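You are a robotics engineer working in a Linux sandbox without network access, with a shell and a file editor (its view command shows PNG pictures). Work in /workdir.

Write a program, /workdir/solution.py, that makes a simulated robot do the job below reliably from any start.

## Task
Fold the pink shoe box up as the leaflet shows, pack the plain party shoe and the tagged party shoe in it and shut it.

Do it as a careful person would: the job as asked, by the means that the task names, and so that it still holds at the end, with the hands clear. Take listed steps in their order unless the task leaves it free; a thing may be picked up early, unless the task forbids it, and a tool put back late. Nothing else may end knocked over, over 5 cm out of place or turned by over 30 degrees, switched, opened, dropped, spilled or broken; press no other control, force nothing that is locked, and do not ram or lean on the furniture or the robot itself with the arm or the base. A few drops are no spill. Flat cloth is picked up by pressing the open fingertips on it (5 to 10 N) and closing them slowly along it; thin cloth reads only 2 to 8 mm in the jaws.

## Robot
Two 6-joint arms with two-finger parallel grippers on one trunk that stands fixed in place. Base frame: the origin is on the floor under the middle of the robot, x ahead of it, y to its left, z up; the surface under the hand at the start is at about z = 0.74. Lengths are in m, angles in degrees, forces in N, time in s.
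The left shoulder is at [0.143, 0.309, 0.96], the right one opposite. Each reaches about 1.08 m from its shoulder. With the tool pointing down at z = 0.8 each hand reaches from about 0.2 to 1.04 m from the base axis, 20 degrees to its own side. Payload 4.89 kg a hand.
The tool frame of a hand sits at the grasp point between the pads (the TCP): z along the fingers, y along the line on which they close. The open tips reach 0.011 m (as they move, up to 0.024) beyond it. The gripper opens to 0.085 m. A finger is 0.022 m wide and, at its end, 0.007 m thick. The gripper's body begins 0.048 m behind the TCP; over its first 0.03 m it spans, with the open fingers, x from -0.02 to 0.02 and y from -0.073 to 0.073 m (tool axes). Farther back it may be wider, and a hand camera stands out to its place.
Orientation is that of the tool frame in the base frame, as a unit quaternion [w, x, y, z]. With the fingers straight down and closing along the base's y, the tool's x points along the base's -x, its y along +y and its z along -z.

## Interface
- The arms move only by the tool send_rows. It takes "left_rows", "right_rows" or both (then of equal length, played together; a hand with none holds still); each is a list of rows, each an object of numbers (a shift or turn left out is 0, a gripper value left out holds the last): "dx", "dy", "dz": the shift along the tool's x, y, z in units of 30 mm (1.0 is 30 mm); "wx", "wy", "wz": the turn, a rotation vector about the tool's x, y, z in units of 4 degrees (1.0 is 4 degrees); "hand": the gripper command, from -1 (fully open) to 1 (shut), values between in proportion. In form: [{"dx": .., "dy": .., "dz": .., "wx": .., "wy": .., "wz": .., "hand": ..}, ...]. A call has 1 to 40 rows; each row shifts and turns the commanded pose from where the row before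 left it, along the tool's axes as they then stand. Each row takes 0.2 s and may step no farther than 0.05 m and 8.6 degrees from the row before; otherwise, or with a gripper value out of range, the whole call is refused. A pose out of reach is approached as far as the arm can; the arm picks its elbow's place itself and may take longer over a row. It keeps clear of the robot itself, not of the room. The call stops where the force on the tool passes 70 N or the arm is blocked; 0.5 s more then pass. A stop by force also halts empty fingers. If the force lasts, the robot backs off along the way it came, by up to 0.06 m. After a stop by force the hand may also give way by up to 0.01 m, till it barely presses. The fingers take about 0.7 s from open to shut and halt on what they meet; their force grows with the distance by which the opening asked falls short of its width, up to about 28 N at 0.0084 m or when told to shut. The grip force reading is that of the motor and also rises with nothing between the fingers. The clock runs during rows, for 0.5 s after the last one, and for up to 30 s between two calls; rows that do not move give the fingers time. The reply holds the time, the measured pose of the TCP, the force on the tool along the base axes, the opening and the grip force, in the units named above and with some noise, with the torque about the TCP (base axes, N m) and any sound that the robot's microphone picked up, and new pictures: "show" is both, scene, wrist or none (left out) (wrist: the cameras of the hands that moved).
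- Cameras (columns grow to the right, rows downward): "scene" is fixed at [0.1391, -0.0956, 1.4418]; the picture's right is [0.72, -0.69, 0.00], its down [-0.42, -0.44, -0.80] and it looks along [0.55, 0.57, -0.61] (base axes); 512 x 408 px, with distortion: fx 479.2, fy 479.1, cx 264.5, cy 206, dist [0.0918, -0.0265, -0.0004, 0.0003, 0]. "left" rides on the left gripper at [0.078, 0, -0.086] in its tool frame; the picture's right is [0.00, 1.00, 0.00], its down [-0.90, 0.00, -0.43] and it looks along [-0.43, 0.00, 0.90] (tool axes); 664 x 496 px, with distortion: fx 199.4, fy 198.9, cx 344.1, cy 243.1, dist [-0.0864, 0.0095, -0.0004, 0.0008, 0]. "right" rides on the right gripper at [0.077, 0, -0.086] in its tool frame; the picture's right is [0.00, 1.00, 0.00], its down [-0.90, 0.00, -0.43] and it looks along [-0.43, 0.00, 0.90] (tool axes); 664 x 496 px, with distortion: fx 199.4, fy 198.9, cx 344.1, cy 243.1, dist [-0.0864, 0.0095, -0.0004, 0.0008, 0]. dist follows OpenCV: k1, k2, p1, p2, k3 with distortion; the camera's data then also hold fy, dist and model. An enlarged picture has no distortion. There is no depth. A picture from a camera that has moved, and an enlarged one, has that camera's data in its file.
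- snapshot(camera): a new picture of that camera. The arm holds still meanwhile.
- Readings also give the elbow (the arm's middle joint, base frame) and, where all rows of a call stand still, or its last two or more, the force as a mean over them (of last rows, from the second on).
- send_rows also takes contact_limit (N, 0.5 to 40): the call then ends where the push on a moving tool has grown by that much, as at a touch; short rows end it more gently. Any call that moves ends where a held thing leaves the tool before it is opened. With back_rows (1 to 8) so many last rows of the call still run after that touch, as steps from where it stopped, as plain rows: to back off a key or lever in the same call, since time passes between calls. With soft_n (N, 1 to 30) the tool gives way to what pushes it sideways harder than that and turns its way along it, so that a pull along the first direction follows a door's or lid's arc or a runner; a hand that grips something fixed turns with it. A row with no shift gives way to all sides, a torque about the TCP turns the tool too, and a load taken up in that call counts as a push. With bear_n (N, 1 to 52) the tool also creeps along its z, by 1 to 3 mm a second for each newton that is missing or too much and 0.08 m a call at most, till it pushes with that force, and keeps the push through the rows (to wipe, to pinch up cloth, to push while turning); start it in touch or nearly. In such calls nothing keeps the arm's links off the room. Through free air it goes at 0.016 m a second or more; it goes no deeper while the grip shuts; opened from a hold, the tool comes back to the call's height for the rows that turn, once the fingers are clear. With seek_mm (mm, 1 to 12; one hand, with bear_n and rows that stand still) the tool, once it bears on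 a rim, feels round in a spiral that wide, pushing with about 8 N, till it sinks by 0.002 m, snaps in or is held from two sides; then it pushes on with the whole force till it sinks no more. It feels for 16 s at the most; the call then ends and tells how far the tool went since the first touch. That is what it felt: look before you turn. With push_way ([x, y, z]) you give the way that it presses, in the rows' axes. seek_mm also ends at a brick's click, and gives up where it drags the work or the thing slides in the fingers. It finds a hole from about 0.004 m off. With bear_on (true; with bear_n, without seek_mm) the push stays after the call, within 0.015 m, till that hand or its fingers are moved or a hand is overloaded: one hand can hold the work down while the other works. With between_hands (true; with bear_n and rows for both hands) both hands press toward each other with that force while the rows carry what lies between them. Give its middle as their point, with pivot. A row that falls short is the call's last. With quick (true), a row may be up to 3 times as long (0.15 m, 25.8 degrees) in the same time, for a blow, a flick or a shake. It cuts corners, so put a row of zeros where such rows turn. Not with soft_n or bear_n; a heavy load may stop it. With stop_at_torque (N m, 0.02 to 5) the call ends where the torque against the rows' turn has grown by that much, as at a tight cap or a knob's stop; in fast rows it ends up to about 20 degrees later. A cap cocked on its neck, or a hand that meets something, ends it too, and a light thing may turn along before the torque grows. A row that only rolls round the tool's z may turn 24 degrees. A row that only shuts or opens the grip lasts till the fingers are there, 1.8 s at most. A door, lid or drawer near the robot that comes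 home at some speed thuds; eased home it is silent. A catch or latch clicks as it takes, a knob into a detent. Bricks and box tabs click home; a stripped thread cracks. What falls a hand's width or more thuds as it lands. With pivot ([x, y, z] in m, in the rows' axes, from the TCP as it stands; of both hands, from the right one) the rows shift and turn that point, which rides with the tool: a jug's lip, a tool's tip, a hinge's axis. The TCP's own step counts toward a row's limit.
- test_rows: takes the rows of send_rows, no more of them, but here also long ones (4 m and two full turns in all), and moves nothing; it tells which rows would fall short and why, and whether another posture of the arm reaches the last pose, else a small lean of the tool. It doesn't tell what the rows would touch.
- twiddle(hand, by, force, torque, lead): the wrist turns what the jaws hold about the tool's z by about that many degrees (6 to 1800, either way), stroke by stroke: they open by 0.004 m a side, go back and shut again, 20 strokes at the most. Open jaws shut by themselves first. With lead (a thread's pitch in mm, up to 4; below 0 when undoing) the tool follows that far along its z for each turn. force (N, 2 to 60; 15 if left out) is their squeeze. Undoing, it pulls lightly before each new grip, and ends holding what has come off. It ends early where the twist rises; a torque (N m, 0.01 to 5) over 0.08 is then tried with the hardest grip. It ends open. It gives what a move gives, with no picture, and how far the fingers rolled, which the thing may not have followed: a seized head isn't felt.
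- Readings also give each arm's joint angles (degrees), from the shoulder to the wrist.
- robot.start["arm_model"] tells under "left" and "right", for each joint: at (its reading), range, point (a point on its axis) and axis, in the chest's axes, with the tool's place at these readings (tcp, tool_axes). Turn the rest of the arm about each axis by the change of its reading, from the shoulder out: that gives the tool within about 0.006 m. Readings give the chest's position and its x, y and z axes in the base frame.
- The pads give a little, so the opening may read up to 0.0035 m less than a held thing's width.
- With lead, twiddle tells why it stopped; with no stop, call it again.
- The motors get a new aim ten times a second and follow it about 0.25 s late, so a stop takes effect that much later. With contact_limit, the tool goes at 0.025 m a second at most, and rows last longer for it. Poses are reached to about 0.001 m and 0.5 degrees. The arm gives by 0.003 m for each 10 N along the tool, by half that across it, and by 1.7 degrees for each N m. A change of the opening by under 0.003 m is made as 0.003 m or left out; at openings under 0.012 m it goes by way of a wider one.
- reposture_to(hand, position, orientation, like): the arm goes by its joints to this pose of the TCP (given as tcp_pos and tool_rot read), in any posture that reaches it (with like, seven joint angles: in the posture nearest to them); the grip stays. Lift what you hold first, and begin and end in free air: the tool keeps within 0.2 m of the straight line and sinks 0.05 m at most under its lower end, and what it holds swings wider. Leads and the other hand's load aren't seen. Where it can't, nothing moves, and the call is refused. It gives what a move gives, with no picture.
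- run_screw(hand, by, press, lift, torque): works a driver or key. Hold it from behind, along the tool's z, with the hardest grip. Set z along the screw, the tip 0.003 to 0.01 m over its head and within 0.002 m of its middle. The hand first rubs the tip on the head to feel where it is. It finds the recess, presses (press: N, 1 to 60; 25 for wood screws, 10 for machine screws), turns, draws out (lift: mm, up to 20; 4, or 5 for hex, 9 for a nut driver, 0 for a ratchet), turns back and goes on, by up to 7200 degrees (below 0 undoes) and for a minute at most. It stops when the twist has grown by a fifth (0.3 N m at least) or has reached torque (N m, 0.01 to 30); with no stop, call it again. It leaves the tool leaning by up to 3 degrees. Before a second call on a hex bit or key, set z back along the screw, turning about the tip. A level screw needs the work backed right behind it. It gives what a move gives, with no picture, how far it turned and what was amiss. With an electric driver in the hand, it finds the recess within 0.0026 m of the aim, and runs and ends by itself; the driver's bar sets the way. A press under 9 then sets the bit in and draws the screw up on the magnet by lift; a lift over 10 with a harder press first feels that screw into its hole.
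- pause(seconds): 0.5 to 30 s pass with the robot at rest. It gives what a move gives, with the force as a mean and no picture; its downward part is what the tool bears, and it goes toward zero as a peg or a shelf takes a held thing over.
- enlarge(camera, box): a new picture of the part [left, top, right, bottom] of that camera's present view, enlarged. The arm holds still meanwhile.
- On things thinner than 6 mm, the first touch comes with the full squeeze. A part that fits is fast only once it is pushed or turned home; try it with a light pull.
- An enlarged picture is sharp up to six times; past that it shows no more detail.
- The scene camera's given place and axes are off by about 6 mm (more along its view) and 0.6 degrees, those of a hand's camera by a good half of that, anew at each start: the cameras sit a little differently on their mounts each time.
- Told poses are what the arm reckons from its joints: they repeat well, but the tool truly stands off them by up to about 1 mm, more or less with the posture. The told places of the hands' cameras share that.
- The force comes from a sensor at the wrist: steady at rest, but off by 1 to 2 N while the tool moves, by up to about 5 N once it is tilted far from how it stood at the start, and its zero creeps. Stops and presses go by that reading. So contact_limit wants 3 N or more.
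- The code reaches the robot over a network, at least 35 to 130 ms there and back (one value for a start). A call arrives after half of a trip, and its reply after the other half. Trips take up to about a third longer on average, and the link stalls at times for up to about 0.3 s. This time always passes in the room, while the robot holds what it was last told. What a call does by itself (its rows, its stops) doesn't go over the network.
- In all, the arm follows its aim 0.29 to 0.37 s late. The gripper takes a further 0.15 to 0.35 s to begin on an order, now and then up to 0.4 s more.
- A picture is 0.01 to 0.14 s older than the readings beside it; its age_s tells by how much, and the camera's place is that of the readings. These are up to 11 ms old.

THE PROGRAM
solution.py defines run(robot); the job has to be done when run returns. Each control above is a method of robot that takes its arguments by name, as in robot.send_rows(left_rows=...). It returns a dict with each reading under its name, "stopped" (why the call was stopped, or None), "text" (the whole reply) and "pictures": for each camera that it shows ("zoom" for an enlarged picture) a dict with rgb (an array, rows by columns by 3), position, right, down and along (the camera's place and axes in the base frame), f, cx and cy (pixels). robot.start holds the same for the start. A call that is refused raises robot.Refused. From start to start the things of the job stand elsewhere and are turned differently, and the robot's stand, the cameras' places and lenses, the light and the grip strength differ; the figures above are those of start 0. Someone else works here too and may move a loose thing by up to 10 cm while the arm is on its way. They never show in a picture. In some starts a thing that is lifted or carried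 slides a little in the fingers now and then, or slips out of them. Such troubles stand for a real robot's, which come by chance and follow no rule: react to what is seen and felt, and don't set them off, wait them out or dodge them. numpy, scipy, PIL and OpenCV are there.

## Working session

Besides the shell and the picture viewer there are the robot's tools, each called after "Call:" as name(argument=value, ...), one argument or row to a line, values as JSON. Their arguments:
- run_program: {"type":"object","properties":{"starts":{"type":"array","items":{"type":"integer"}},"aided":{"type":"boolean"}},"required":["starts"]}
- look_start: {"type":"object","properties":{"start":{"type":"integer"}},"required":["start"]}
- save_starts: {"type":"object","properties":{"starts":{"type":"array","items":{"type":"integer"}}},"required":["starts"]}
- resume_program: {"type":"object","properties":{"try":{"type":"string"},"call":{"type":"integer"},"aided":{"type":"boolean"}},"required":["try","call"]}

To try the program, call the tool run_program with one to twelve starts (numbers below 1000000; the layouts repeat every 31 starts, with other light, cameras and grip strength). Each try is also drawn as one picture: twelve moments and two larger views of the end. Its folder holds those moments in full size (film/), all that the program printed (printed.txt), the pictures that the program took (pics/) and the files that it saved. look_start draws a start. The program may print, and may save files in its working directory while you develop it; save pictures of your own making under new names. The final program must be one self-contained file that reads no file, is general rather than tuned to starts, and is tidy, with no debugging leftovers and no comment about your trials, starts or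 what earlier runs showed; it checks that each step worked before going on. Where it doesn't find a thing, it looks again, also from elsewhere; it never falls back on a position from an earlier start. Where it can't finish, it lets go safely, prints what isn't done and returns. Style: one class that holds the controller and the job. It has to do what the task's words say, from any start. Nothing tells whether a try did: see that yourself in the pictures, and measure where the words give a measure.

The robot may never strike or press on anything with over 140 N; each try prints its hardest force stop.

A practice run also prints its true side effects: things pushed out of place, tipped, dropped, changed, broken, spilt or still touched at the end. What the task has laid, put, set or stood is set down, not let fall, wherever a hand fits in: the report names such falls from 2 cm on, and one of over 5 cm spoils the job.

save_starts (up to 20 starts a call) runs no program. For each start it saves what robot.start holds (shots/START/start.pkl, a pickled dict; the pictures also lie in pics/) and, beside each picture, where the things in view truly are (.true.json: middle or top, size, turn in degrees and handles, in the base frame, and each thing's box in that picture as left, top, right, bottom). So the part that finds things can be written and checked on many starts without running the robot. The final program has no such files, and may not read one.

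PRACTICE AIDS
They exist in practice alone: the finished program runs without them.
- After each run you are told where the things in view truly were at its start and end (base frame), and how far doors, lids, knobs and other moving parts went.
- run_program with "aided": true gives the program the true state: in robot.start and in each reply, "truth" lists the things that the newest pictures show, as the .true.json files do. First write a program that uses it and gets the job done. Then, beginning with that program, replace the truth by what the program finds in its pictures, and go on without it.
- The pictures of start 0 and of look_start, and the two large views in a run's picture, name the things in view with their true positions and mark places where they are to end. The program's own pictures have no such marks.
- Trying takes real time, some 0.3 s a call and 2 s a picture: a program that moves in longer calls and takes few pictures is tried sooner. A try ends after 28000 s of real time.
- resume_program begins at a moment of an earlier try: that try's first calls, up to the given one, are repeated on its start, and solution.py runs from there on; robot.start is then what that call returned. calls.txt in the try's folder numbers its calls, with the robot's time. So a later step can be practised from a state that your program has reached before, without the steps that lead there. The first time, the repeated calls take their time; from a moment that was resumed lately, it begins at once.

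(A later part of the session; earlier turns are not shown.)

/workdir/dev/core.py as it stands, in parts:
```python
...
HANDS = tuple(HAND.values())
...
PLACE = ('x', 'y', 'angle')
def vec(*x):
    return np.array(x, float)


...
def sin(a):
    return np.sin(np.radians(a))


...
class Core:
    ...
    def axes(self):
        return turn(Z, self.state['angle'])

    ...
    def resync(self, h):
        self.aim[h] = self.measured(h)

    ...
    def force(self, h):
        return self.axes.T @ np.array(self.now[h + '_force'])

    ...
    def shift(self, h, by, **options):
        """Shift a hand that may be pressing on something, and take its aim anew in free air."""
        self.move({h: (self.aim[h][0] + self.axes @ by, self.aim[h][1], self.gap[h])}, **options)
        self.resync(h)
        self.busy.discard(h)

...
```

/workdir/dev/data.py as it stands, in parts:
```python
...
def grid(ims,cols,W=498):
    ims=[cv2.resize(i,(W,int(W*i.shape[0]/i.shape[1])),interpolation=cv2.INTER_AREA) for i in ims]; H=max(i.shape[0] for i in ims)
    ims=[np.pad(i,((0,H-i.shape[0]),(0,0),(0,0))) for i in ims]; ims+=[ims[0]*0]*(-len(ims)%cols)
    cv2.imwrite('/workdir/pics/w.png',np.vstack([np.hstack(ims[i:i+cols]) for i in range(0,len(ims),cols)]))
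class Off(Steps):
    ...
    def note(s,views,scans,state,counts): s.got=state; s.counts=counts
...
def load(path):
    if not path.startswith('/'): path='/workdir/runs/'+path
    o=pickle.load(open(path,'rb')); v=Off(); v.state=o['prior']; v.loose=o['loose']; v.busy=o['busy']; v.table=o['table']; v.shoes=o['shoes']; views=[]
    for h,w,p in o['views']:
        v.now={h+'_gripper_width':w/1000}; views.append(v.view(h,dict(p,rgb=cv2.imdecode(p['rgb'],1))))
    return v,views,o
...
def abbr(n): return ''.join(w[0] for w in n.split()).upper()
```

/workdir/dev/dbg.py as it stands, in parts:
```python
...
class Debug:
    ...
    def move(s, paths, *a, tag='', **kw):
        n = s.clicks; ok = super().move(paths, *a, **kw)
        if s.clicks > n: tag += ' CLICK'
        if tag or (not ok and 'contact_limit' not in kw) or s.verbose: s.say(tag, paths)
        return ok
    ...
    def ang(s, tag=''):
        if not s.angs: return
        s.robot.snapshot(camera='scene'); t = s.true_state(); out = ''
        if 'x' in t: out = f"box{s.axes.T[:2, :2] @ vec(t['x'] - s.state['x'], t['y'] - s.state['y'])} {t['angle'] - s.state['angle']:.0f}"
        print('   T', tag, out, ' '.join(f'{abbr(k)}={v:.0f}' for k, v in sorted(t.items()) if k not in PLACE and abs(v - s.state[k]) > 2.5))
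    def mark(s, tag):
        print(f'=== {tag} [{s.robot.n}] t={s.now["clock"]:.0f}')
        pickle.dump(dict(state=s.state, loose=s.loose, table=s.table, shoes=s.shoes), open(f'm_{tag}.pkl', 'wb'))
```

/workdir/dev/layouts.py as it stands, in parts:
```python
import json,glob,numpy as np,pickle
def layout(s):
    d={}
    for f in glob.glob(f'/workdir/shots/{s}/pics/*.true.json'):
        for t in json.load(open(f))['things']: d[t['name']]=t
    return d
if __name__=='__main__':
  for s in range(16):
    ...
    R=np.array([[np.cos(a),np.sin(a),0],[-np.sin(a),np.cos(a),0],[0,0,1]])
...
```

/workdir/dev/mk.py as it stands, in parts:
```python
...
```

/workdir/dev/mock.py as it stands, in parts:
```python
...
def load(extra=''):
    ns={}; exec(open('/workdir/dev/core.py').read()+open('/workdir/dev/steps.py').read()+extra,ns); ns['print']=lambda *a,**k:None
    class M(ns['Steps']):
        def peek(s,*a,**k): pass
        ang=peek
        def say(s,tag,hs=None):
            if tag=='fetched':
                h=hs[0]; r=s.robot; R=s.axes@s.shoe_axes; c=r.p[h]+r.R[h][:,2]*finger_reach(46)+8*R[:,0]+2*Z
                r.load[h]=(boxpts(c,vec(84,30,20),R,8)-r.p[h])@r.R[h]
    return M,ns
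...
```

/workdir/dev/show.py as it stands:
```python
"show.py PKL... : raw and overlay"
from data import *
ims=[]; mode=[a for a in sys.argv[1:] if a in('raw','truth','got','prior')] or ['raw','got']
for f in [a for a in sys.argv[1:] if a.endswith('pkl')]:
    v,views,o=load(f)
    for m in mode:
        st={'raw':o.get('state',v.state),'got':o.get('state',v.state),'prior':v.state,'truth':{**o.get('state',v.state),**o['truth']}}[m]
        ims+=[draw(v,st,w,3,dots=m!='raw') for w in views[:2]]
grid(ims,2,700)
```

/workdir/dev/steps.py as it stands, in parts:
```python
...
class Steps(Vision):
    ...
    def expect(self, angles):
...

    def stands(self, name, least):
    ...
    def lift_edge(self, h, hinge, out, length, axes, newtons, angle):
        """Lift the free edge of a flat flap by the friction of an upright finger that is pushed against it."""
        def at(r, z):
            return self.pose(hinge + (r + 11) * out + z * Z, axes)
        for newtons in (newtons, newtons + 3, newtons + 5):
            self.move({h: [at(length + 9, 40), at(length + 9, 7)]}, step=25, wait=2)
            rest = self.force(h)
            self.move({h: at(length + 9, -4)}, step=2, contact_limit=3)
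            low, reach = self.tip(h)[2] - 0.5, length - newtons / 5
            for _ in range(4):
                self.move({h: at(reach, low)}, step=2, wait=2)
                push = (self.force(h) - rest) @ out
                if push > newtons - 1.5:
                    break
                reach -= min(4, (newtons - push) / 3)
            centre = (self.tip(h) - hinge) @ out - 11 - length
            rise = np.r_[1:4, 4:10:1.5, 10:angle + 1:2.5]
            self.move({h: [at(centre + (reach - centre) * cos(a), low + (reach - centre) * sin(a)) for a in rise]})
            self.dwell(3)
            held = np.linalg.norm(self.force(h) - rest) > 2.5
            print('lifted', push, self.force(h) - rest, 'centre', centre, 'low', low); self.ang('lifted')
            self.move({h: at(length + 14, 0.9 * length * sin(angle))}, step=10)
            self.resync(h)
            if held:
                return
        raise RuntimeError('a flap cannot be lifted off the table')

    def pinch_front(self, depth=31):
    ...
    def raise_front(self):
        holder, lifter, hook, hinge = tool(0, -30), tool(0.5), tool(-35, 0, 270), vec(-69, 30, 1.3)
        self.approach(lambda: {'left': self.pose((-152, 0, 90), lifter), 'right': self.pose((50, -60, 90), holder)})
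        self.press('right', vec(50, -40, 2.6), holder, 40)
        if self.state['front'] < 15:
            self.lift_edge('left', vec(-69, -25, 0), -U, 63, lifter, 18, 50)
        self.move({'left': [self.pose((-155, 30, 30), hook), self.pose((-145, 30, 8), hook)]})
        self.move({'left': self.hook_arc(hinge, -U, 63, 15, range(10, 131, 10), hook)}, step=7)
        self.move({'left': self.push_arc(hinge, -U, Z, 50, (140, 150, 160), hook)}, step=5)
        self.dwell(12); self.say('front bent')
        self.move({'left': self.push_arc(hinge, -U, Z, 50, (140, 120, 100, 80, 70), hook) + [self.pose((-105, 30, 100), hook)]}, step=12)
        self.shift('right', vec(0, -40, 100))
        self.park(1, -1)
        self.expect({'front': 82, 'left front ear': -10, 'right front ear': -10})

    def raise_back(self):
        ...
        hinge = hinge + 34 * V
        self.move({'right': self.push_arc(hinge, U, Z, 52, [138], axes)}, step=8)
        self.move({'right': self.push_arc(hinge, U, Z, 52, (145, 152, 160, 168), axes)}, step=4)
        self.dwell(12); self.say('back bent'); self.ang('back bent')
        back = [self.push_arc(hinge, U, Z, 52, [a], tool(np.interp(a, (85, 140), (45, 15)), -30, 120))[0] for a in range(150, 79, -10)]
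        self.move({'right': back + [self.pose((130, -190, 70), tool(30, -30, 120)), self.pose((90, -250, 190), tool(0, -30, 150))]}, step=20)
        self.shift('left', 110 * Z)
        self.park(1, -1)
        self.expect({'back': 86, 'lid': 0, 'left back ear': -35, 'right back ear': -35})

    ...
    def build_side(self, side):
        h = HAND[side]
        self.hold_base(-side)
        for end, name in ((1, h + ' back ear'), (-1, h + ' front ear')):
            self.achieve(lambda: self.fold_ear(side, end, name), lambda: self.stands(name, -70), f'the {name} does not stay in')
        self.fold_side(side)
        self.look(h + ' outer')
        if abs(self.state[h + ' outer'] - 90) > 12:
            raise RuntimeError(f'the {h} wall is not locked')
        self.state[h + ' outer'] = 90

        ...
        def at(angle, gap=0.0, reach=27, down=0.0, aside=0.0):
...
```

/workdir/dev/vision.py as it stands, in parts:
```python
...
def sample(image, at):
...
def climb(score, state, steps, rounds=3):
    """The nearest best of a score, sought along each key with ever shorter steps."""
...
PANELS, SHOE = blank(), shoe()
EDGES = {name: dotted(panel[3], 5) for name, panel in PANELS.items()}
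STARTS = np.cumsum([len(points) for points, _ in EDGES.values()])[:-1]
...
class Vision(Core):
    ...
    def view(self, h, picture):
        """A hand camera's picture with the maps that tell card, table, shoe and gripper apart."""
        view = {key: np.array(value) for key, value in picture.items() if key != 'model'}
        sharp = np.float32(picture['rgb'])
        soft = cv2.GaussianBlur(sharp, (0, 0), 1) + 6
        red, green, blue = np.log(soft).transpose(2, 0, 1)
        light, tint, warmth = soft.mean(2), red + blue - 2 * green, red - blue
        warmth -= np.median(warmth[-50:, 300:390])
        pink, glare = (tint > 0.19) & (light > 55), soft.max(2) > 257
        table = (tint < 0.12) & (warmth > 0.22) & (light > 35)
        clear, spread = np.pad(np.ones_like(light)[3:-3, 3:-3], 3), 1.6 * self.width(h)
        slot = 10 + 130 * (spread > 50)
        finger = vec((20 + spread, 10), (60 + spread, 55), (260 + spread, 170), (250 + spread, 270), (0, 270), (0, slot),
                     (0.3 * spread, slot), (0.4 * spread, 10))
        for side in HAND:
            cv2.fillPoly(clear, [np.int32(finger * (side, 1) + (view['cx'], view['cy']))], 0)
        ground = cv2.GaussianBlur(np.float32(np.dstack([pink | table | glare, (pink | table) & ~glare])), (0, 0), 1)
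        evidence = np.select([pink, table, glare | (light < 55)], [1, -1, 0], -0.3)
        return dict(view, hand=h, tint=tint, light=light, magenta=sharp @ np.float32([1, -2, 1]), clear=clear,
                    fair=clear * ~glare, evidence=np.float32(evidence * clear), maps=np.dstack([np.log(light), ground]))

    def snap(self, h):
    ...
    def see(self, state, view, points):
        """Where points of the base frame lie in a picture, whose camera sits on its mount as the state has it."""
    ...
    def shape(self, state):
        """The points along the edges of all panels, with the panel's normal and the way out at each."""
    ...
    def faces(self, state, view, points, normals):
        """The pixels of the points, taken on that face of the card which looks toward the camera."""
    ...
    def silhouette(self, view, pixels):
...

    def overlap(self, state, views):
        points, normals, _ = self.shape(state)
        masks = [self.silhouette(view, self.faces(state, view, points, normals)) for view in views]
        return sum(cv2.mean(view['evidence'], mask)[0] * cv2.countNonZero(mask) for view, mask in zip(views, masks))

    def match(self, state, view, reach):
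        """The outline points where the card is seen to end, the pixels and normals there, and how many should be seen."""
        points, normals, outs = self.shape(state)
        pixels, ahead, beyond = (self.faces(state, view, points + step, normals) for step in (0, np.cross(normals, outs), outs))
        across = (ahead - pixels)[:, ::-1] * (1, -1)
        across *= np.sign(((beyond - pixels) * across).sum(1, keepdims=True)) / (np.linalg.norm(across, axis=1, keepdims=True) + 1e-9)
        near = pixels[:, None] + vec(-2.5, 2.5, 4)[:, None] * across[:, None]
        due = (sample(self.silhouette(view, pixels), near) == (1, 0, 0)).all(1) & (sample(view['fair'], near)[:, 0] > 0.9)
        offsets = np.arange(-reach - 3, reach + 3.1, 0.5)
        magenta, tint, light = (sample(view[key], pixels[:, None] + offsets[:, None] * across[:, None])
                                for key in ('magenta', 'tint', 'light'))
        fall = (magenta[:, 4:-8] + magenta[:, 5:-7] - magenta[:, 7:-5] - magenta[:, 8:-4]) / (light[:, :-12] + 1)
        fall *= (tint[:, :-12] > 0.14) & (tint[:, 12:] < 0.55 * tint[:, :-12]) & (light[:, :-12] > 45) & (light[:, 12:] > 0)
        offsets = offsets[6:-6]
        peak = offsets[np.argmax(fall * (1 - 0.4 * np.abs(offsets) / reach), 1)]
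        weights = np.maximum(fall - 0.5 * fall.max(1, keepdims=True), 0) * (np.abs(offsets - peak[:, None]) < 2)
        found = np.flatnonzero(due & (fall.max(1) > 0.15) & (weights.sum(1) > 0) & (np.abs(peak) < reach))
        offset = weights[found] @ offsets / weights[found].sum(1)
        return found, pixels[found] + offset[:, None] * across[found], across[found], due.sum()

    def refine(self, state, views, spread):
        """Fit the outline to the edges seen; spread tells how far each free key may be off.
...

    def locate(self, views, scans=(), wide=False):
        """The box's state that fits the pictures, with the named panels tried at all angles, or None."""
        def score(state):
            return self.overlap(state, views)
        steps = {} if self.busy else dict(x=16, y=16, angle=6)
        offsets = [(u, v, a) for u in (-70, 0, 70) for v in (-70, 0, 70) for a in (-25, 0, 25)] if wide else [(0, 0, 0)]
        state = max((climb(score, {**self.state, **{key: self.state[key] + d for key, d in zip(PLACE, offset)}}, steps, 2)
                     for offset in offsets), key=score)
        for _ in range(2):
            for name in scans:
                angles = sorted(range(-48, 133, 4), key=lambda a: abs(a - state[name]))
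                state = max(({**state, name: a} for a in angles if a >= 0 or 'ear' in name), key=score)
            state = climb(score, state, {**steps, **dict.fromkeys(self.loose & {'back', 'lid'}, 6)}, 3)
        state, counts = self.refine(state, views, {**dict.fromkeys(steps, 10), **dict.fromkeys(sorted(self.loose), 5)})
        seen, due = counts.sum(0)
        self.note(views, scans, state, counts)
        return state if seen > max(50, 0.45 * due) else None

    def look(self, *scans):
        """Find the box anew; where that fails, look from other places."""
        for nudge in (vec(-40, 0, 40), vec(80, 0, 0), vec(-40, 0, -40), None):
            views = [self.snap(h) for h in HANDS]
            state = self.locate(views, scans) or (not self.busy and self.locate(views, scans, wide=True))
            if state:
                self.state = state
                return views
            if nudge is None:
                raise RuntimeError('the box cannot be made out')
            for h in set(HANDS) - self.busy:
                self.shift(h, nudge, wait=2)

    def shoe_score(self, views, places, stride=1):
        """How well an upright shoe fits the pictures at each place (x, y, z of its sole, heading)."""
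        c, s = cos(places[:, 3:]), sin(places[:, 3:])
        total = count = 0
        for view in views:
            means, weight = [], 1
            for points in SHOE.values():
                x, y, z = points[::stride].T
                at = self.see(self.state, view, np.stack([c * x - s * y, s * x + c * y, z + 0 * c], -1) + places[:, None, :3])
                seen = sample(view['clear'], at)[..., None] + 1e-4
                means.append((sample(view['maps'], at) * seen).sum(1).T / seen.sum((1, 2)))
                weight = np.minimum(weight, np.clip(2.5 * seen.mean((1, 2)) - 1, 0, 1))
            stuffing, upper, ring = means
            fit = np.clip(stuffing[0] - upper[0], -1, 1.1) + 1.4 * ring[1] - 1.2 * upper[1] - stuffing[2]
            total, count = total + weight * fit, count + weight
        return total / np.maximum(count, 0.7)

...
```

View /workdir/pics/w.png

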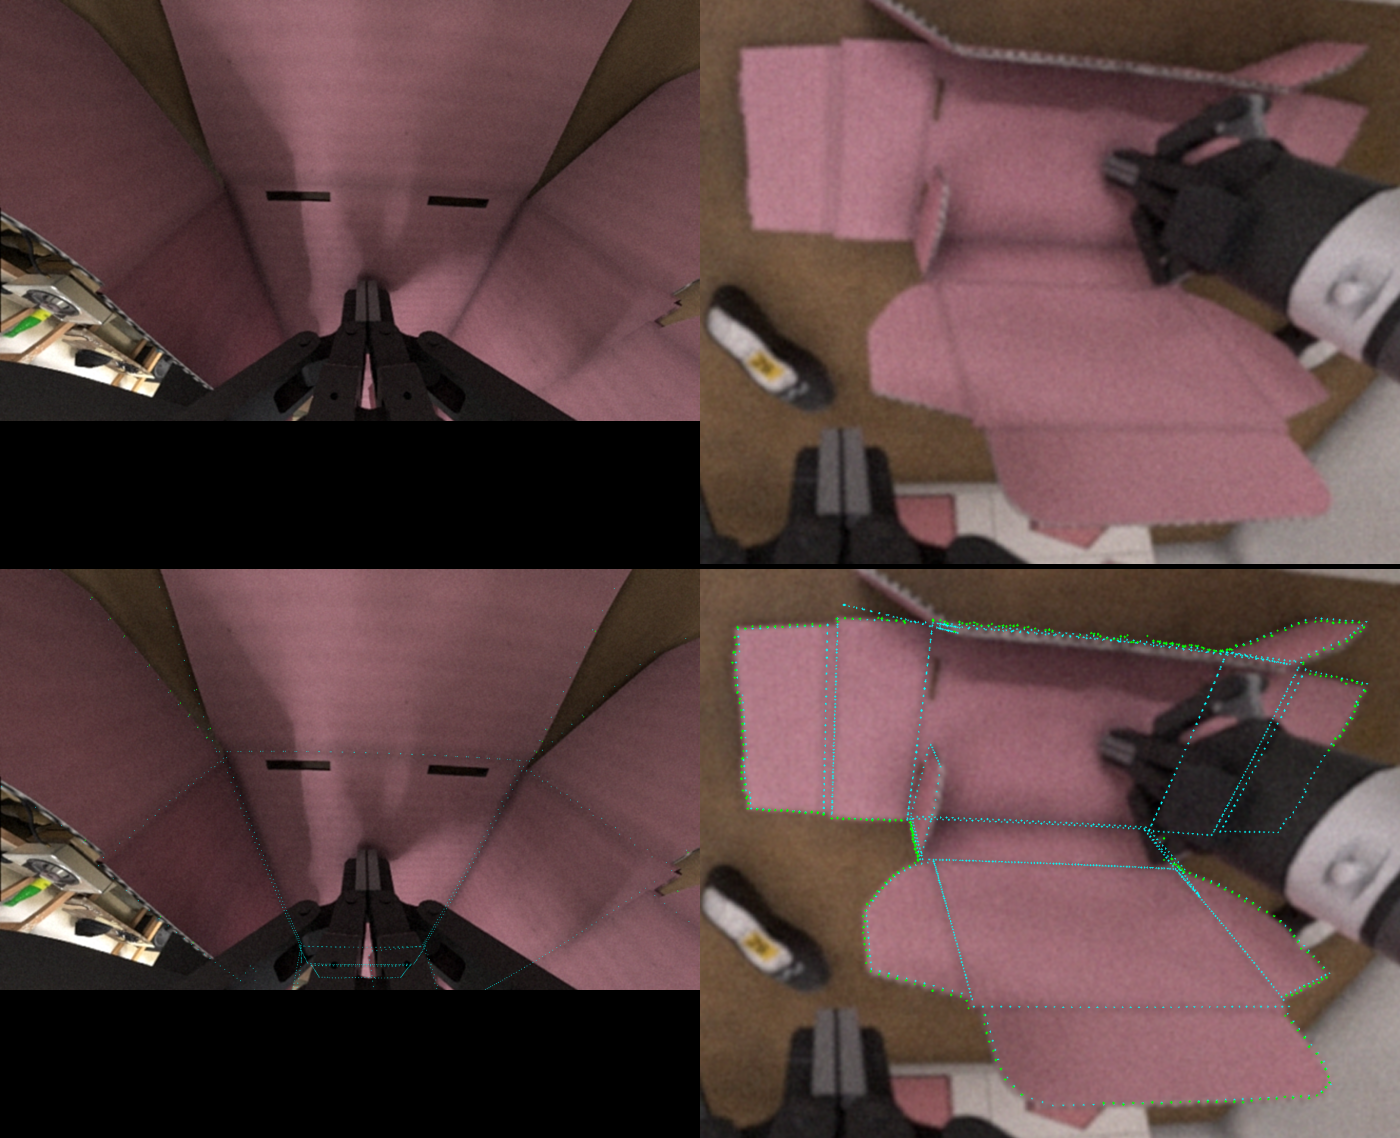

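```bash
cd /workdir; python3 - <<'EOF'
p='dev/vision.py'; s=open(p).read()
a=s.index("    def locate("); b=s.index("    def shoe_score(")
s=s[:a]+'''    def locate(self, views, scans=(), wide=False):
        """The box's state that fits the pictures, with the named panels tried at all angles, or None."""
        def score(state):
            return self.overlap(state, views) - 0.5 * sum(abs(state[name] - self.state[name]) for name in PANELS)
        steps = dict(x=16, y=16, angle=6)
        offsets = [(u, v, a) for u in (-70, 0, 70) for v in (-70, 0, 70) for a in (-25, 0, 25)] if wide else [(0, 0, 0)]
        state = max((climb(score, {**self.state, **{key: self.state[key] + d for key, d in zip(PLACE, offset)}}, steps, 2)
                     for offset in offsets), key=score)
        for _ in range(2):
            for name in scans:
                angles = range(-60 * ('ear' in name), 133, 4)
                state = max([state] + [{**state, name: angle} for angle in angles], key=score)
            state = climb(score, state, {**steps, **dict.fromkeys(sorted(self.loose), 8)})
        state, counts = self.refine(state, views, {**dict.fromkeys(PLACE, 10), **dict.fromkeys(sorted(self.loose), 5)})
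        seen, due = counts.sum(0)
        self.note(views, scans, state, counts)
        return state if seen > max(50, 0.45 * due) else None

    def look(self, *scans):
        """Find the box anew with the hands that are free; where that fails, look from other places."""
        free = [h for h in HANDS if h not in self.busy]
        for nudge in (vec(-40, 0, 40), vec(80, 0, 0), vec(-40, 0, -40), None):
            views = [self.snap(h) for h in free]
            state = self.locate(views, scans) or self.locate(views, scans, wide=True)
            if state:
                self.state = state
                return views
            if nudge is None:
                raise RuntimeError('the box cannot be made out')
            for h in free:
                self.shift(h, nudge, wait=2)

'''+s[b:]
open(p,'w').write(s)
p='dev/steps.py'; s=open(p).read()
s=s.replace("'left front ear': -10, 'right front ear': -10","'left front ear': -27, 'right front ear': -27").replace("self.expect({'front': 82,","self.expect({'front': 88,").replace("self.expect({'back': 86,","self.expect({'back': 92,")
s=s.replace("self.stands(name, -70)","self.stands(name, 50)")
open(p,'w').write(s)
EOF
cat > dev/ev.py <<'EOF'
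"ev.py RUN... : re-run locate on saved looks"
from data import *
import time
for run in sys.argv[1:]:
  for f in sorted(glob.glob(f'/workdir/runs/{run}/b_*.pkl')) if not run.endswith('pkl') else ['/workdir/runs/'+run]:
    v,views,o=load(f)
    if len(views)>2: continue
    views=[w for w in views if w['hand'] not in v.busy]; t0=time.time(); v.locate(views,o['scans']); st,c,t=v.got,v.counts,o['truth']
    out=f"{f[14:]} {c[:,0].sum()}/{c[:,1].sum()} {time.time()-t0:.1f}s"
    if 'x' in t: out+=f" ERR{v.axes.T[:2,:2]@vec(st['x']-t['x'],st['y']-t['y'])} {st['angle']-t['angle']:.1f}"
    print(out,*[f"{abbr(k)}={st[k]:.0f}({t[k]:.0f})" for k in sorted(v.loose|set(o['scans'])) if k in t and (k in o['scans'] or abs(st[k]-t[k])>4)])
EOF
cd dev; python3 ev.py 050_start10
```

```text
050_start10/b_020.pkl 361/384 0.1s ERR[0.3 0.1] 0.3
050_start10/b_041.pkl 792/817 0.4s ERR[0.2 0.5] 0.1 F=90(91)
050_start10/b_044.pkl 616/752 0.2s ERR[ 0.3 -0. ] 0.1 LFE=-18(-27)
050_start10/b_052.pkl 787/849 0.3s ERR[ 0.4 -0. ] -0.1
050_start10/b_055.pkl 559/763 0.3s ERR[1.1 0.2] -0.2
050_start10/b_085.pkl 773/851 0.4s ERR[-0.1  0.2] -0.1
050_start10/b_088.pkl 516/608 0.3s ERR[0.3 0.9] -0.1 RFE=0(-27)
050_start10/b_098.pkl 276/457 0.4s ERR[ 1.2 -0.8] -0.4 RBE=88(95)
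050_start10/b_101.pkl 365/454 0.3s ERR[ 0.8 -0.6] -0.3 RBE=88(95) RFE=-0(-27)
050_start10/b_104.pkl 343/452 0.3s ERR[-0.8 -0.2] -0.1 RBE=88(95) RFE=-0(-27)
050_start10/b_107.pkl 299/460 0.4s ERR[0.1 0.3] -0.4 RBE=88(95)
```

```bash
cd /workdir; python3 - <<'EOF'
p='dev/vision.py'; s=open(p).read()
s=s.replace("""& (sample(view['fair'], near)[:, 0] > 0.9)
""","""& (sample(view['fair'], near)[:, 0] > 0.9)
        due &= sample(view['maps'], near)[:, 0, 2] > 0.5
""")
open(p,'w').write(s)
EOF
cd dev; python3 ev.py 050_start10; python3 show.py 050_start10/b_055.pkl 050_start10/b_044.pkl truth
```

```text
050_start10/b_020.pkl 361/384 0.1s ERR[0.3 0.1] 0.3
050_start10/b_041.pkl 794/816 0.3s ERR[0.2 0.5] 0.1 F=90(91)
050_start10/b_044.pkl 605/634 0.2s ERR[0.8 0.3] 0.1
050_start10/b_052.pkl 764/787 0.3s ERR[0.5 0. ] -0.1
050_start10/b_055.pkl 527/617 0.3s ERR[1.2 0.1] -0.2
050_start10/b_085.pkl 770/833 0.4s ERR[-0.1  0.2] -0.1
050_start10/b_088.pkl 513/603 0.3s ERR[0.3 0.9] -0.1 RFE=0(-27)
050_start10/b_098.pkl 286/376 0.4s ERR[ 1.  -0.6] -0.4 RBE=88(95)
050_start10/b_101.pkl 365/408 0.4s ERR[ 0.8 -0.6] -0.3 RBE=88(95) RFE=-0(-27)
050_start10/b_104.pkl 303/356 0.3s ERR[ 0.1 -0.2] -0.3 RBE=88(95) RFE=-0(-27)
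050_start10/b_107.pkl 282/368 0.4s ERR[0.5 0.4] -0.4 RBE=88(95)
```

View /workdir/pics/w.png

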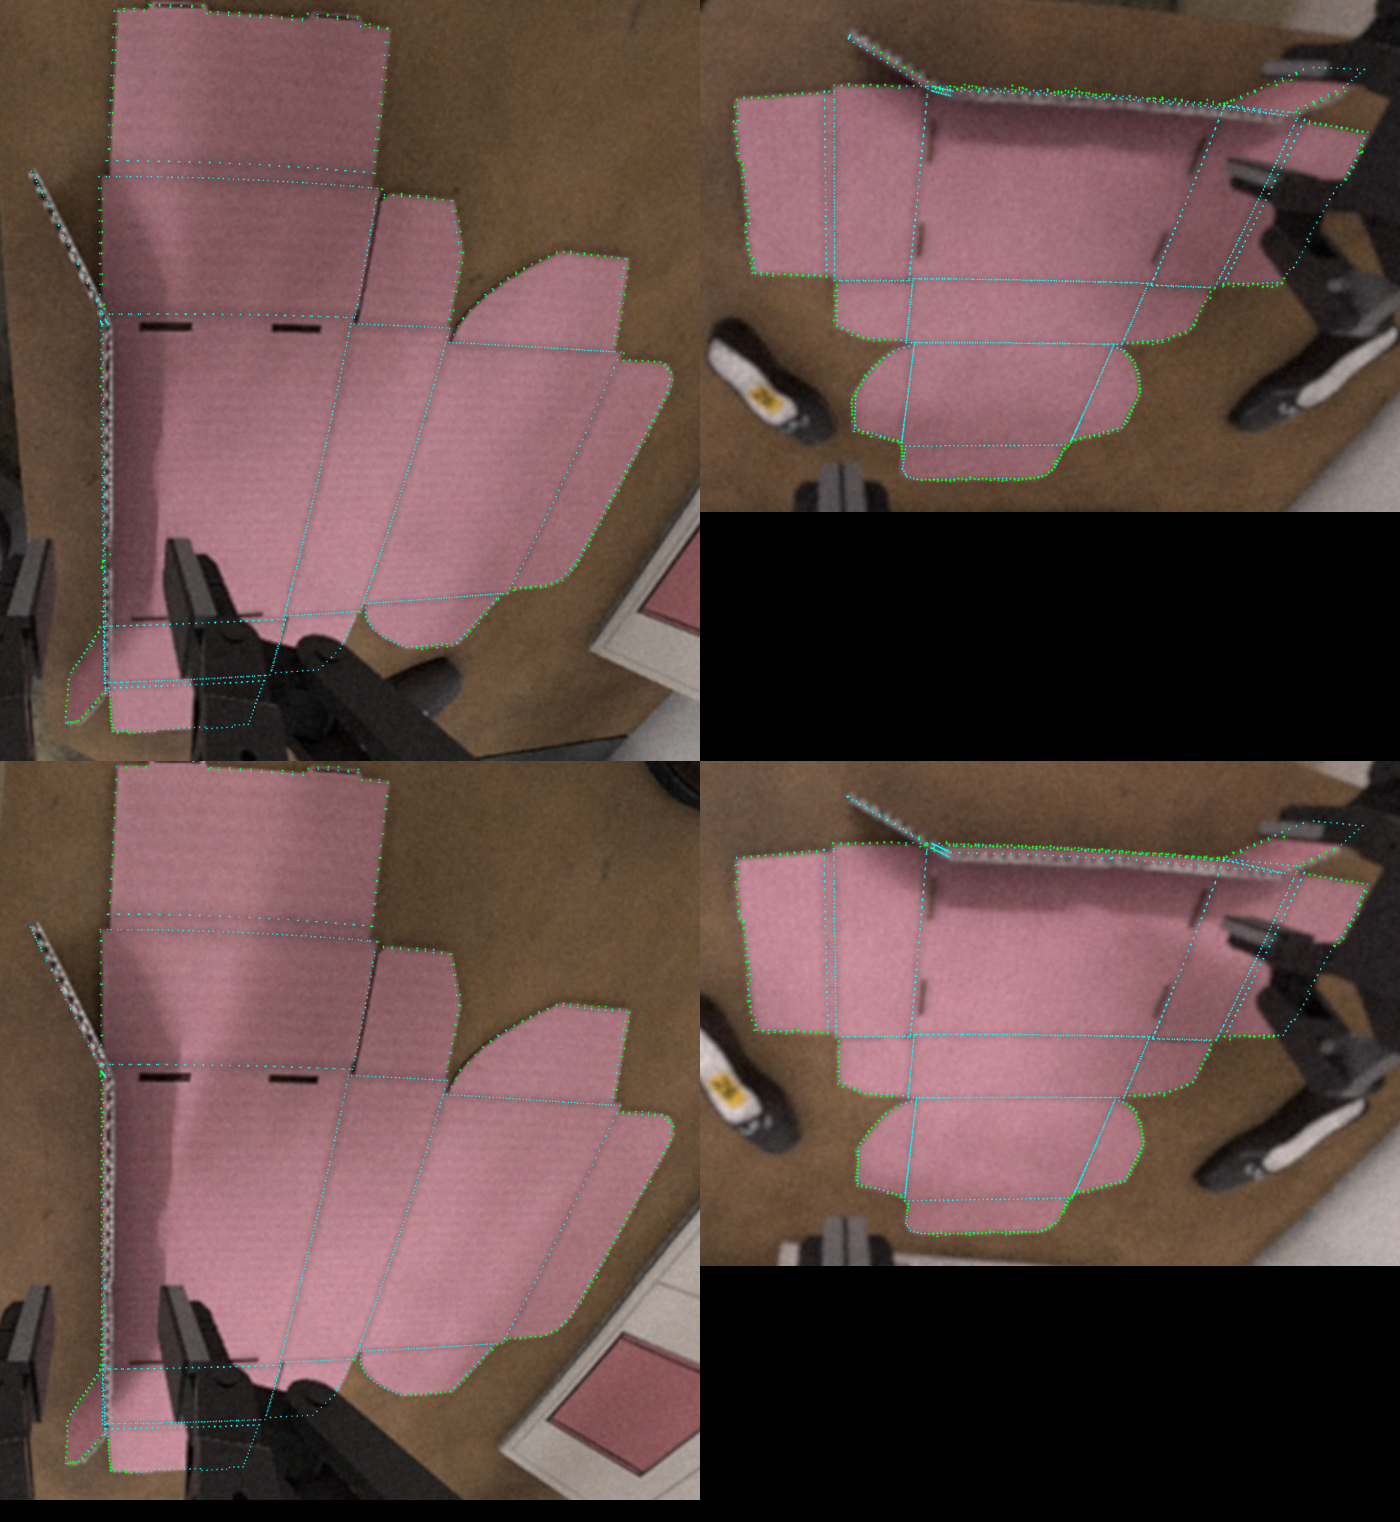

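```bash
cd /workdir/dev; cat > t9.py <<'EOF'
from data import *
def strip(w):
    soft=cv2.GaussianBlur(np.float32(w['rgb']),(0,0),1)+6; k=np.ones((7,7),np.uint8)
    red=np.log(soft[...,0]/soft[...,1]); light=soft.mean(2)
    return cv2.morphologyEx(red,cv2.MORPH_BLACKHAT,k)*(light>0.8*cv2.medianBlur(np.uint8(np.minimum(light,255)),9))*w['clear']
ims=[]
for f in sys.argv[1:]:
    v,views,o=load(f); views=[w for w in views if w['hand'] not in v.busy]; st={**o['state'],**o['truth']}
    for w in views: w['strip']=strip(w); ims.append(cv2.cvtColor(np.uint8(np.clip(w['strip']*1000,0,255)),cv2.COLOR_GRAY2BGR)[:330,100:600])
    for name in [n for n in PANELS if 'ear' in n]:
        i=list(PANELS).index(name); sc=[]
        A=np.arange(-60,133,4)
        for a in A:
            P=np.split(v.shape({**st,name:a})[0],STARTS)[i]; P=P[np.abs(EDGES[name][0][:,0])>113]
            sc.append(np.mean([sample(w['strip'],v.see(st,w,P)[None]).mean() for w in views]))
        sc=np.array(sc); j=sc.argmax(); far=np.abs(A-A[j])>20
        print(f,abbr(name),f'true {st[name]:.0f} best {A[j]} {sc[j]:.3f} second {A[far][sc[far].argmax()]} {sc[far].max():.3f}')
grid(ims,3,500)
EOF
python3 t9.py 050_start10/b_085.pkl 050_start10/b_098.pkl 050_start10/b_101.pkl 050_start10/b_104.pkl 050_start10/b_107.pkl
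```

```text
050_start10/b_085.pkl LFE true -26 best -24 0.091 second 0 0.031
050_start10/b_085.pkl LBE true -36 best -40 0.012 second 84 0.010
050_start10/b_085.pkl RFE true -27 best -24 0.066 second 132 0.021
050_start10/b_085.pkl RBE true -36 best 132 0.012 second -40 0.010
050_start10/b_098.pkl LFE true -26 best -20 0.051 second 132 0.035
050_start10/b_098.pkl LBE true -36 best 100 0.027 second 48 0.026
050_start10/b_098.pkl RFE true -10 best -28 0.102 second -52 0.036
050_start10/b_098.pkl RBE true 95 best 96 0.087 second 36 0.015
050_start10/b_101.pkl LFE true -26 best -16 0.050 second 132 0.025
050_start10/b_101.pkl LBE true -36 best 132 0.019 second 80 0.018
050_start10/b_101.pkl RFE true -27 best -28 0.101 second -52 0.035
050_start10/b_101.pkl RBE true 95 best 96 0.074 second 52 0.013
050_start10/b_104.pkl LFE true -26 best -20 0.075 second 4 0.045
050_start10/b_104.pkl LBE true -36 best 132 0.030 second 68 0.019
050_start10/b_104.pkl RFE true -27 best -28 0.063 second -52 0.018
050_start10/b_104.pkl RBE true 95 best 96 0.082 second 12 0.017
050_start10/b_107.pkl LFE true -26 best -20 0.053 second 132 0.032
050_start10/b_107.pkl LBE true -36 best 64 0.027 second 132 0.022
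050_start10/b_107.pkl RFE true -9 best -28 0.075 second -60 0.020
050_start10/b_107.pkl RBE true 95 best 96 0.087 second 32 0.014
```

View /workdir/pics/w.png

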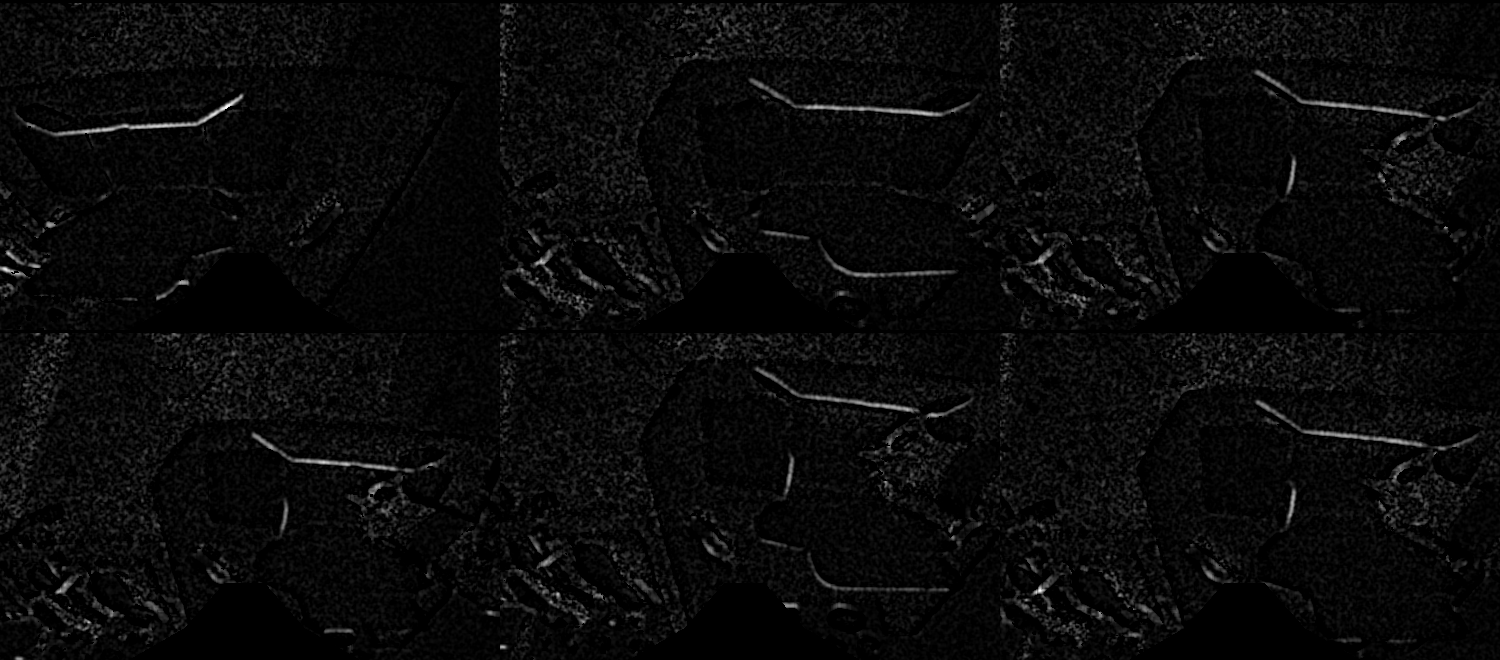

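```bash
cd /workdir; python3 - <<'EOF'
p='dev/vision.py'; s=open(p).read()
s=s.replace("""        return dict(view, hand=h, tint=tint, light=light, magenta=sharp @ np.float32([1, -2, 1]), clear=clear,
""","""        cut = cv2.morphologyEx(red - green, cv2.MORPH_BLACKHAT, np.ones((7, 7))) - 2.5 / light
        cut = np.clip(cut, 0, 0.08) * (light > 0.8 * cv2.blur(light, (9, 9))) * clear
        return dict(view, hand=h, tint=tint, light=light, magenta=sharp @ np.float32([1, -2, 1]), clear=clear, cut=cut,
""")
a=s.index("    def overlap("); b=s.index("    def match(")
s=s[:a]+'''    def overlap(self, state, views):
        """How well the box covers what is pink in the pictures, and its edges the grey strips of cut card."""
        points, normals, _ = self.shape(state)
        total = 0
        for view in views:
            pixels = self.faces(state, view, points, normals)
            mask = self.silhouette(view, pixels)
            total += cv2.mean(view['evidence'], mask)[0] * cv2.countNonZero(mask) + 300 * sample(view['cut'], pixels[None]).sum()
        return total

'''+s[b:]
open(p,'w').write(s)
EOF
cd dev; python3 ev.py 050_start10; cd ..; python3 dev/mk.py <<'EOF'
d.angs = True
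for step in 'calibrate walls right_side left_side shoes_in shut'.split():
    getattr(d, step)(); d.mark(step)
EOF
```

```text
050_start10/b_020.pkl 361/384 0.2s ERR[0.3 0.1] 0.3
050_start10/b_041.pkl 792/815 0.4s ERR[0.3 0.5] 0.1 F=90(91)
050_start10/b_044.pkl 588/650 0.3s ERR[0.8 0.2] 0.1 RFE=-0(-27)
050_start10/b_052.pkl 764/789 0.3s ERR[0.5 0. ] -0.1
050_start10/b_055.pkl 511/618 0.2s ERR[1.2 0.1] -0.2 RFE=-1(-27)
050_start10/b_085.pkl 770/832 0.6s ERR[-0.1  0.2] -0.1
050_start10/b_088.pkl 511/599 0.4s ERR[0.3 0.9] -0.1 RFE=0(-27)
050_start10/b_098.pkl 305/358 0.4s ERR[ 0.5 -0.9] -0.3 RBE=96(95)
050_start10/b_101.pkl 354/407 0.4s ERR[ 1.1 -0.5] -0.4 LBE=-32(-36) RBE=100(95) RFE=-5(-27)
050_start10/b_104.pkl 303/355 0.4s ERR[ 0.1 -0.3] -0.3 LBE=-32(-36) RBE=102(95) RFE=-0(-27)
050_start10/b_107.pkl 301/366 0.4s ERR[ 0.4 -0. ] -0.4 LBE=-31(-36) RBE=104(95)
```

Call:
run_program(
  starts=[10],
  aided=true,
)

```text
start 10: the program ran to its end; ended at 533 s after 208 calls; force stops 0; side effects: shoebox is still touched; picture: runs/051_start10/film.png
truly, at the start (base frame, m): pink shoe box middle [0.659, -0.012, 0.741], turned -126.0 degrees; plain party shoe middle [0.974, 0.12, 0.76], turned -64.0 degrees; pink shoe box inside top [0.663, -0.014, 0.743], turned -126.0 degrees; tagged party shoe middle [0.6, -0.288, 0.76], turned -12.0 degrees; pink shoe box left front ear middle [0.657, 0.157, 0.741], turned to -0.0 degrees (shut 90.0, open 0.0); pink shoe box right back ear middle [0.661, -0.18, 0.741], turned to 0.0 degrees (shut 90.0, open 0.0); pink shoe box right lid wing middle [0.753, -0.227, 0.741], turned to 0.0 degrees (shut 90.0, open 0.0); pink shoe box left inner wall middle [0.781, 0.159, 0.741], turned to 0.0 degrees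 (shut 90.0, open 0.0); pink shoe box left wall top middle [0.761, 0.131, 0.741], turned to 0.0 degrees (shut 90.0, open 0.0); pink shoe box right inner wall middle [0.538, -0.182, 0.741], turned to 0.0 degrees (shut 90.0, open 0.0); pink shoe box right wall top middle [0.558, -0.154, 0.741], turned to 0.0 degrees (shut 90.0, open 0.0); pink shoe box left outer wall middle [0.741, 0.102, 0.741], turned to 0.0 degrees (shut 90.0, open 0.0); pink shoe box right outer wall middle [0.578, -0.126, 0.741], turned to 0.0 degrees (shut 90.0, open 0.0); pink shoe box front wall middle [0.578, 0.047, 0.741], turned to 0.0 degrees (shut 90.0, open 0.0); pink shoe box back wall middle [0.741, -0.07, 0.741], turned to -0.0 degrees (shut 90.0, open 0.0); pink shoe box lid middle [0.822, -0.128, 0.741], turned to -0.0 degrees (shut 90.0, open 0.0)
truly, at the end (base frame, m): pink shoe box middle [0.613, -0.021, 0.741], turned -111.0 degrees; plain party shoe middle [0.974, 0.12, 0.76], turned -64.0 degrees; pink shoe box inside top [0.617, -0.022, 0.743], turned -111.0 degrees; tagged party shoe middle [0.6, -0.288, 0.76], turned -12.0 degrees; pink shoe box right inner wall middle [0.576, -0.115, 0.773], turned to 88.1 degrees (shut 90.0, open 0.0); pink shoe box right outer wall middle [0.574, -0.122, 0.773], turned to 89.6 degrees (shut 90.0, open 0.0); pink shoe box right wall top middle [0.575, -0.119, 0.804], turned to 91.3 degrees (shut 90.0, open 0.0); pink shoe box front wall middle [0.549, 0.005, 0.773], turned to 89.7 degrees (shut 90.0, open 0.0); pink shoe box left inner wall middle [0.688, 0.17, 0.757], turned to 29.9 degrees (shut 90.0, open 0.0); pink shoe box back wall middle [0.677, -0.046, 0.773], turned to 91.0 degrees (shut 90.0, open 0.0); pink shoe box left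 wall top middle [0.677, 0.142, 0.742], turned to 0.7 degrees (shut 90.0, open 0.0); pink shoe box lid middle [0.675, -0.045, 0.872], turned to 0.0 degrees (shut 90.0, open 0.0); pink shoe box left outer wall middle [0.665, 0.11, 0.741], turned to 0.0 degrees (shut 90.0, open 0.0); pink shoe box right lid wing middle [0.632, -0.157, 0.874], turned to -0.8 degrees (shut 90.0, open 0.0); pink shoe box left front ear middle [0.615, 0.088, 0.772], turned to 95.1 degrees (shut 90.0, open 0.0); pink shoe box left back ear middle [0.686, 0.061, 0.771], turned to 95.2 degrees (shut 90.0, open 0.0)
truly, parts that move: pink shoe box left front ear turns from 90 (shut) to 0 (open) degrees: -0 at the start, -50.3 to 159.7 on the way, 95.1 at the end; pink shoe box right back ear turns from 90 (shut) to 0 (open) degrees: 0 at the start, -69.7 to 150.4 on the way, 89.6 at the end; pink shoe box right lid wing turns from 90 (shut) to 0 (open) degrees: 0 at the start, -1.3 to 6.5 on the way, -0.8 at the end; pink shoe box left inner wall turns from 90 (shut) to 0 (open) degrees: 0 at the start, 0 to 59 on the way, 29.9 at the end; pink shoe box left wall top turns from 90 (shut) to 0 (open) degrees: 0 at the start, -0.7 to 10.4 on the way, 0.7 at the end; pink shoe box right inner wall turns from 90 (shut) to 0 (open) degrees: 0 at the start, 0 to 127.2 on the way, 88.1 at the end; pink shoe box right wall top turns from 90 (shut) to 0 (open) degrees: 0 at the start, 0 to 92.9 on the way, 91.3 at the end; pink shoe box left outer wall turns from 90 (shut) to 0 (open) degrees: 0 at the start, 0 to 14.5 on the way, 0 at the end
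 -44.7] -0.1 -> [640.4   0.7 -46.2] -0.0
[87] look 509/572 min0.85 d[0.2 0.9] ERR[0.7 0.9] -0.8
[93] ear |l [-2 44 5] F[-5 6 39] w0.0 err[ 2 4 -0] |r [ 42 -66 25] F[-0 -1 0] w0.0
[96] look 367/399 min0.92 d[2.5 4.1] ERR[ 0.2 -0.1] -0.4 RBE=104(90)
[99] ear |l [-4 39 5] F[-3 5 38] w0.0 err[2 4 0] |r [-41 -66 24] F[ 1 -1 -0] w0.0
[102] look 348/382 min0.91 d[0.5 0.3] ERR[0.7 0.1] -0.7 RFE=103(94)
lifted 14.695498572491939 [ 0.8 -2.3  0.1] centre 0.8498444575952391 low -0.5165416998479486
   T lifted box[-0.7 -0.1] 1 LBE=-38 RBE=90 RFE=94 RI=52 RO=5 RT=13
lifted 12.014587184955209 [ 0.4 -1.7  0. ] centre -12.481403115131386 low -0.7167329147531518
   T lifted box[-0.7 -0.1] 1 LBE=-38 RBE=90 RFE=94 RI=53 RO=16 RT=12
lifted 14.484505055998127 [-0.2 -1.9 -2. ] centre -12.99108016736038 low -0.21658965725055168
   T lifted box[-0.7 -0.1] 1 LBE=-38 RBE=89 RFE=94 RI=52 RO=18 RT=11
   T rest box[-0.7 -0.1] 1 LBE=-38 RBE=89 RFE=94 RI=29 RO=5
   T rolled box[ 0.  -0.8] 1 LBE=-38 RBE=90 RFE=90 RI=127 RO=90 RT=38
[142] pressed 0 |r [ 37 -105 18] F[ 2 -8 42] w9.7
   T  box[ 0.7 -0.1] -0 LBE=-38 RBE=90 RFE=90 RI=113 RO=90 RT=67
[144] pressed 2 |r [ 37 -104 15] F[ 1 -10 52] w9.7 ## heard: click, click
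   T  box[0.  0.6] 1 B=88 LBE=-38 RBE=90 RFE=90 RI=92 RO=90 RT=89
[150] look 628/787 min0.74 d[-4.5 -1.1] ERR[ 1.1 -0.3] 0.2 RO=92(90)
=== right_side [150] t=381
arrange (590, -20, -22) [635.6   4.  -44.8] -16.7 -> [611.6 -20.  -22.3] -0.4
[153] look 376/490 min0.76 d[-0.3 0.3] ERR[0.8 0. ] 0.1
[161] look 743/827 min0.89 d[ 1. -0.1] ERR[ 0.6 -0.2] -0.6
arrange (590, -20, -22) [612.5 -20.4 -22.6] -0.4 -> [612.5 -20.4 -21.9] -0.4
[164] look 467/531 min0.73 d[0.2 0.1] ERR[ 0.8 -0.1] -0.5
[170] ear |l [40 67 23] F[-1 2 1] w0.0 |r [ -3 -40 5] F[-7 -9 40] w0.0
[173] look 327/354 min0.92 d[-0.1 -0.8] ERR[ 0.1 -0.1] 0.1 LBE=100(95)
[176] ear |l [-40 66 24] F[1 1 0] w0.0 |r [ -3 -39 5] F[-4 -6 39] w0.0
[179] look 318/337 min0.94 d[0.6 0.7] ERR[0.7 0.6] 0.1 LFE=98(95)
lifted 14.558244484078305 [0.4 1.6 0.2] centre 0.48770770253658213 low -0.516350618861793
   T lifted box[ 0.2 -0.2] -0 LBE=95 LFE=95 LI=58 LO=4 LT=9
lifted 9.355548850002691 [ 0.3  1.  -0.8] centre -12.51937808094614 low -0.6167329363704539
   T lifted box[ 0.2 -0.2] -0 LBE=95 LFE=95 LI=58 LO=14 LT=10
lifted 10.768436474423607 [ 0.3  1.5 -0.9] centre -13.392374605724044 low -0.6165416616108814
   T lifted box[ 0.2 -0.2] 1 LBE=95 LFE=95 LI=58 LO=14 LT=10
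FAILED a flap cannot be lifted off the table
=== failed [208] t=533
```

```bash
cd /workdir; python3 - <<'EOF'
p='dev/steps.py'; s=open(p).read()
s=s.replace("""            held = np.linalg.norm(self.force(h) - rest) > 2.5
            print('lifted', push, self.force(h) - rest, 'centre', centre, 'low', low); self.ang('lifted')
            self.move({h: at(length + 14, 0.9 * length * sin(angle))}, step=10)
            self.resync(h)
            if held:
                return
        raise RuntimeError('a flap cannot be lifted off the table')
""","""            load = self.force(h); self.ang('lifted')
            self.move({h: at(length + 14, 0.9 * length * sin(angle))}, step=10, wait=5)
            self.resync(h)
            print(f'lifted {push:.1f} {load - self.force(h)} centre {centre:.1f} low {low:.1f}')
            if np.linalg.norm(load - self.force(h)) > 0.8:
                return
""")
open(p,'w').write(s)
EOF
python3 dev/mk.py 051_start10 right_side <<'EOF'
d.angs = True
for step in 'left_side shoes_in shut'.split():
    getattr(d, step)(); d.mark(step)
EOF
```

```text
(no output)
```

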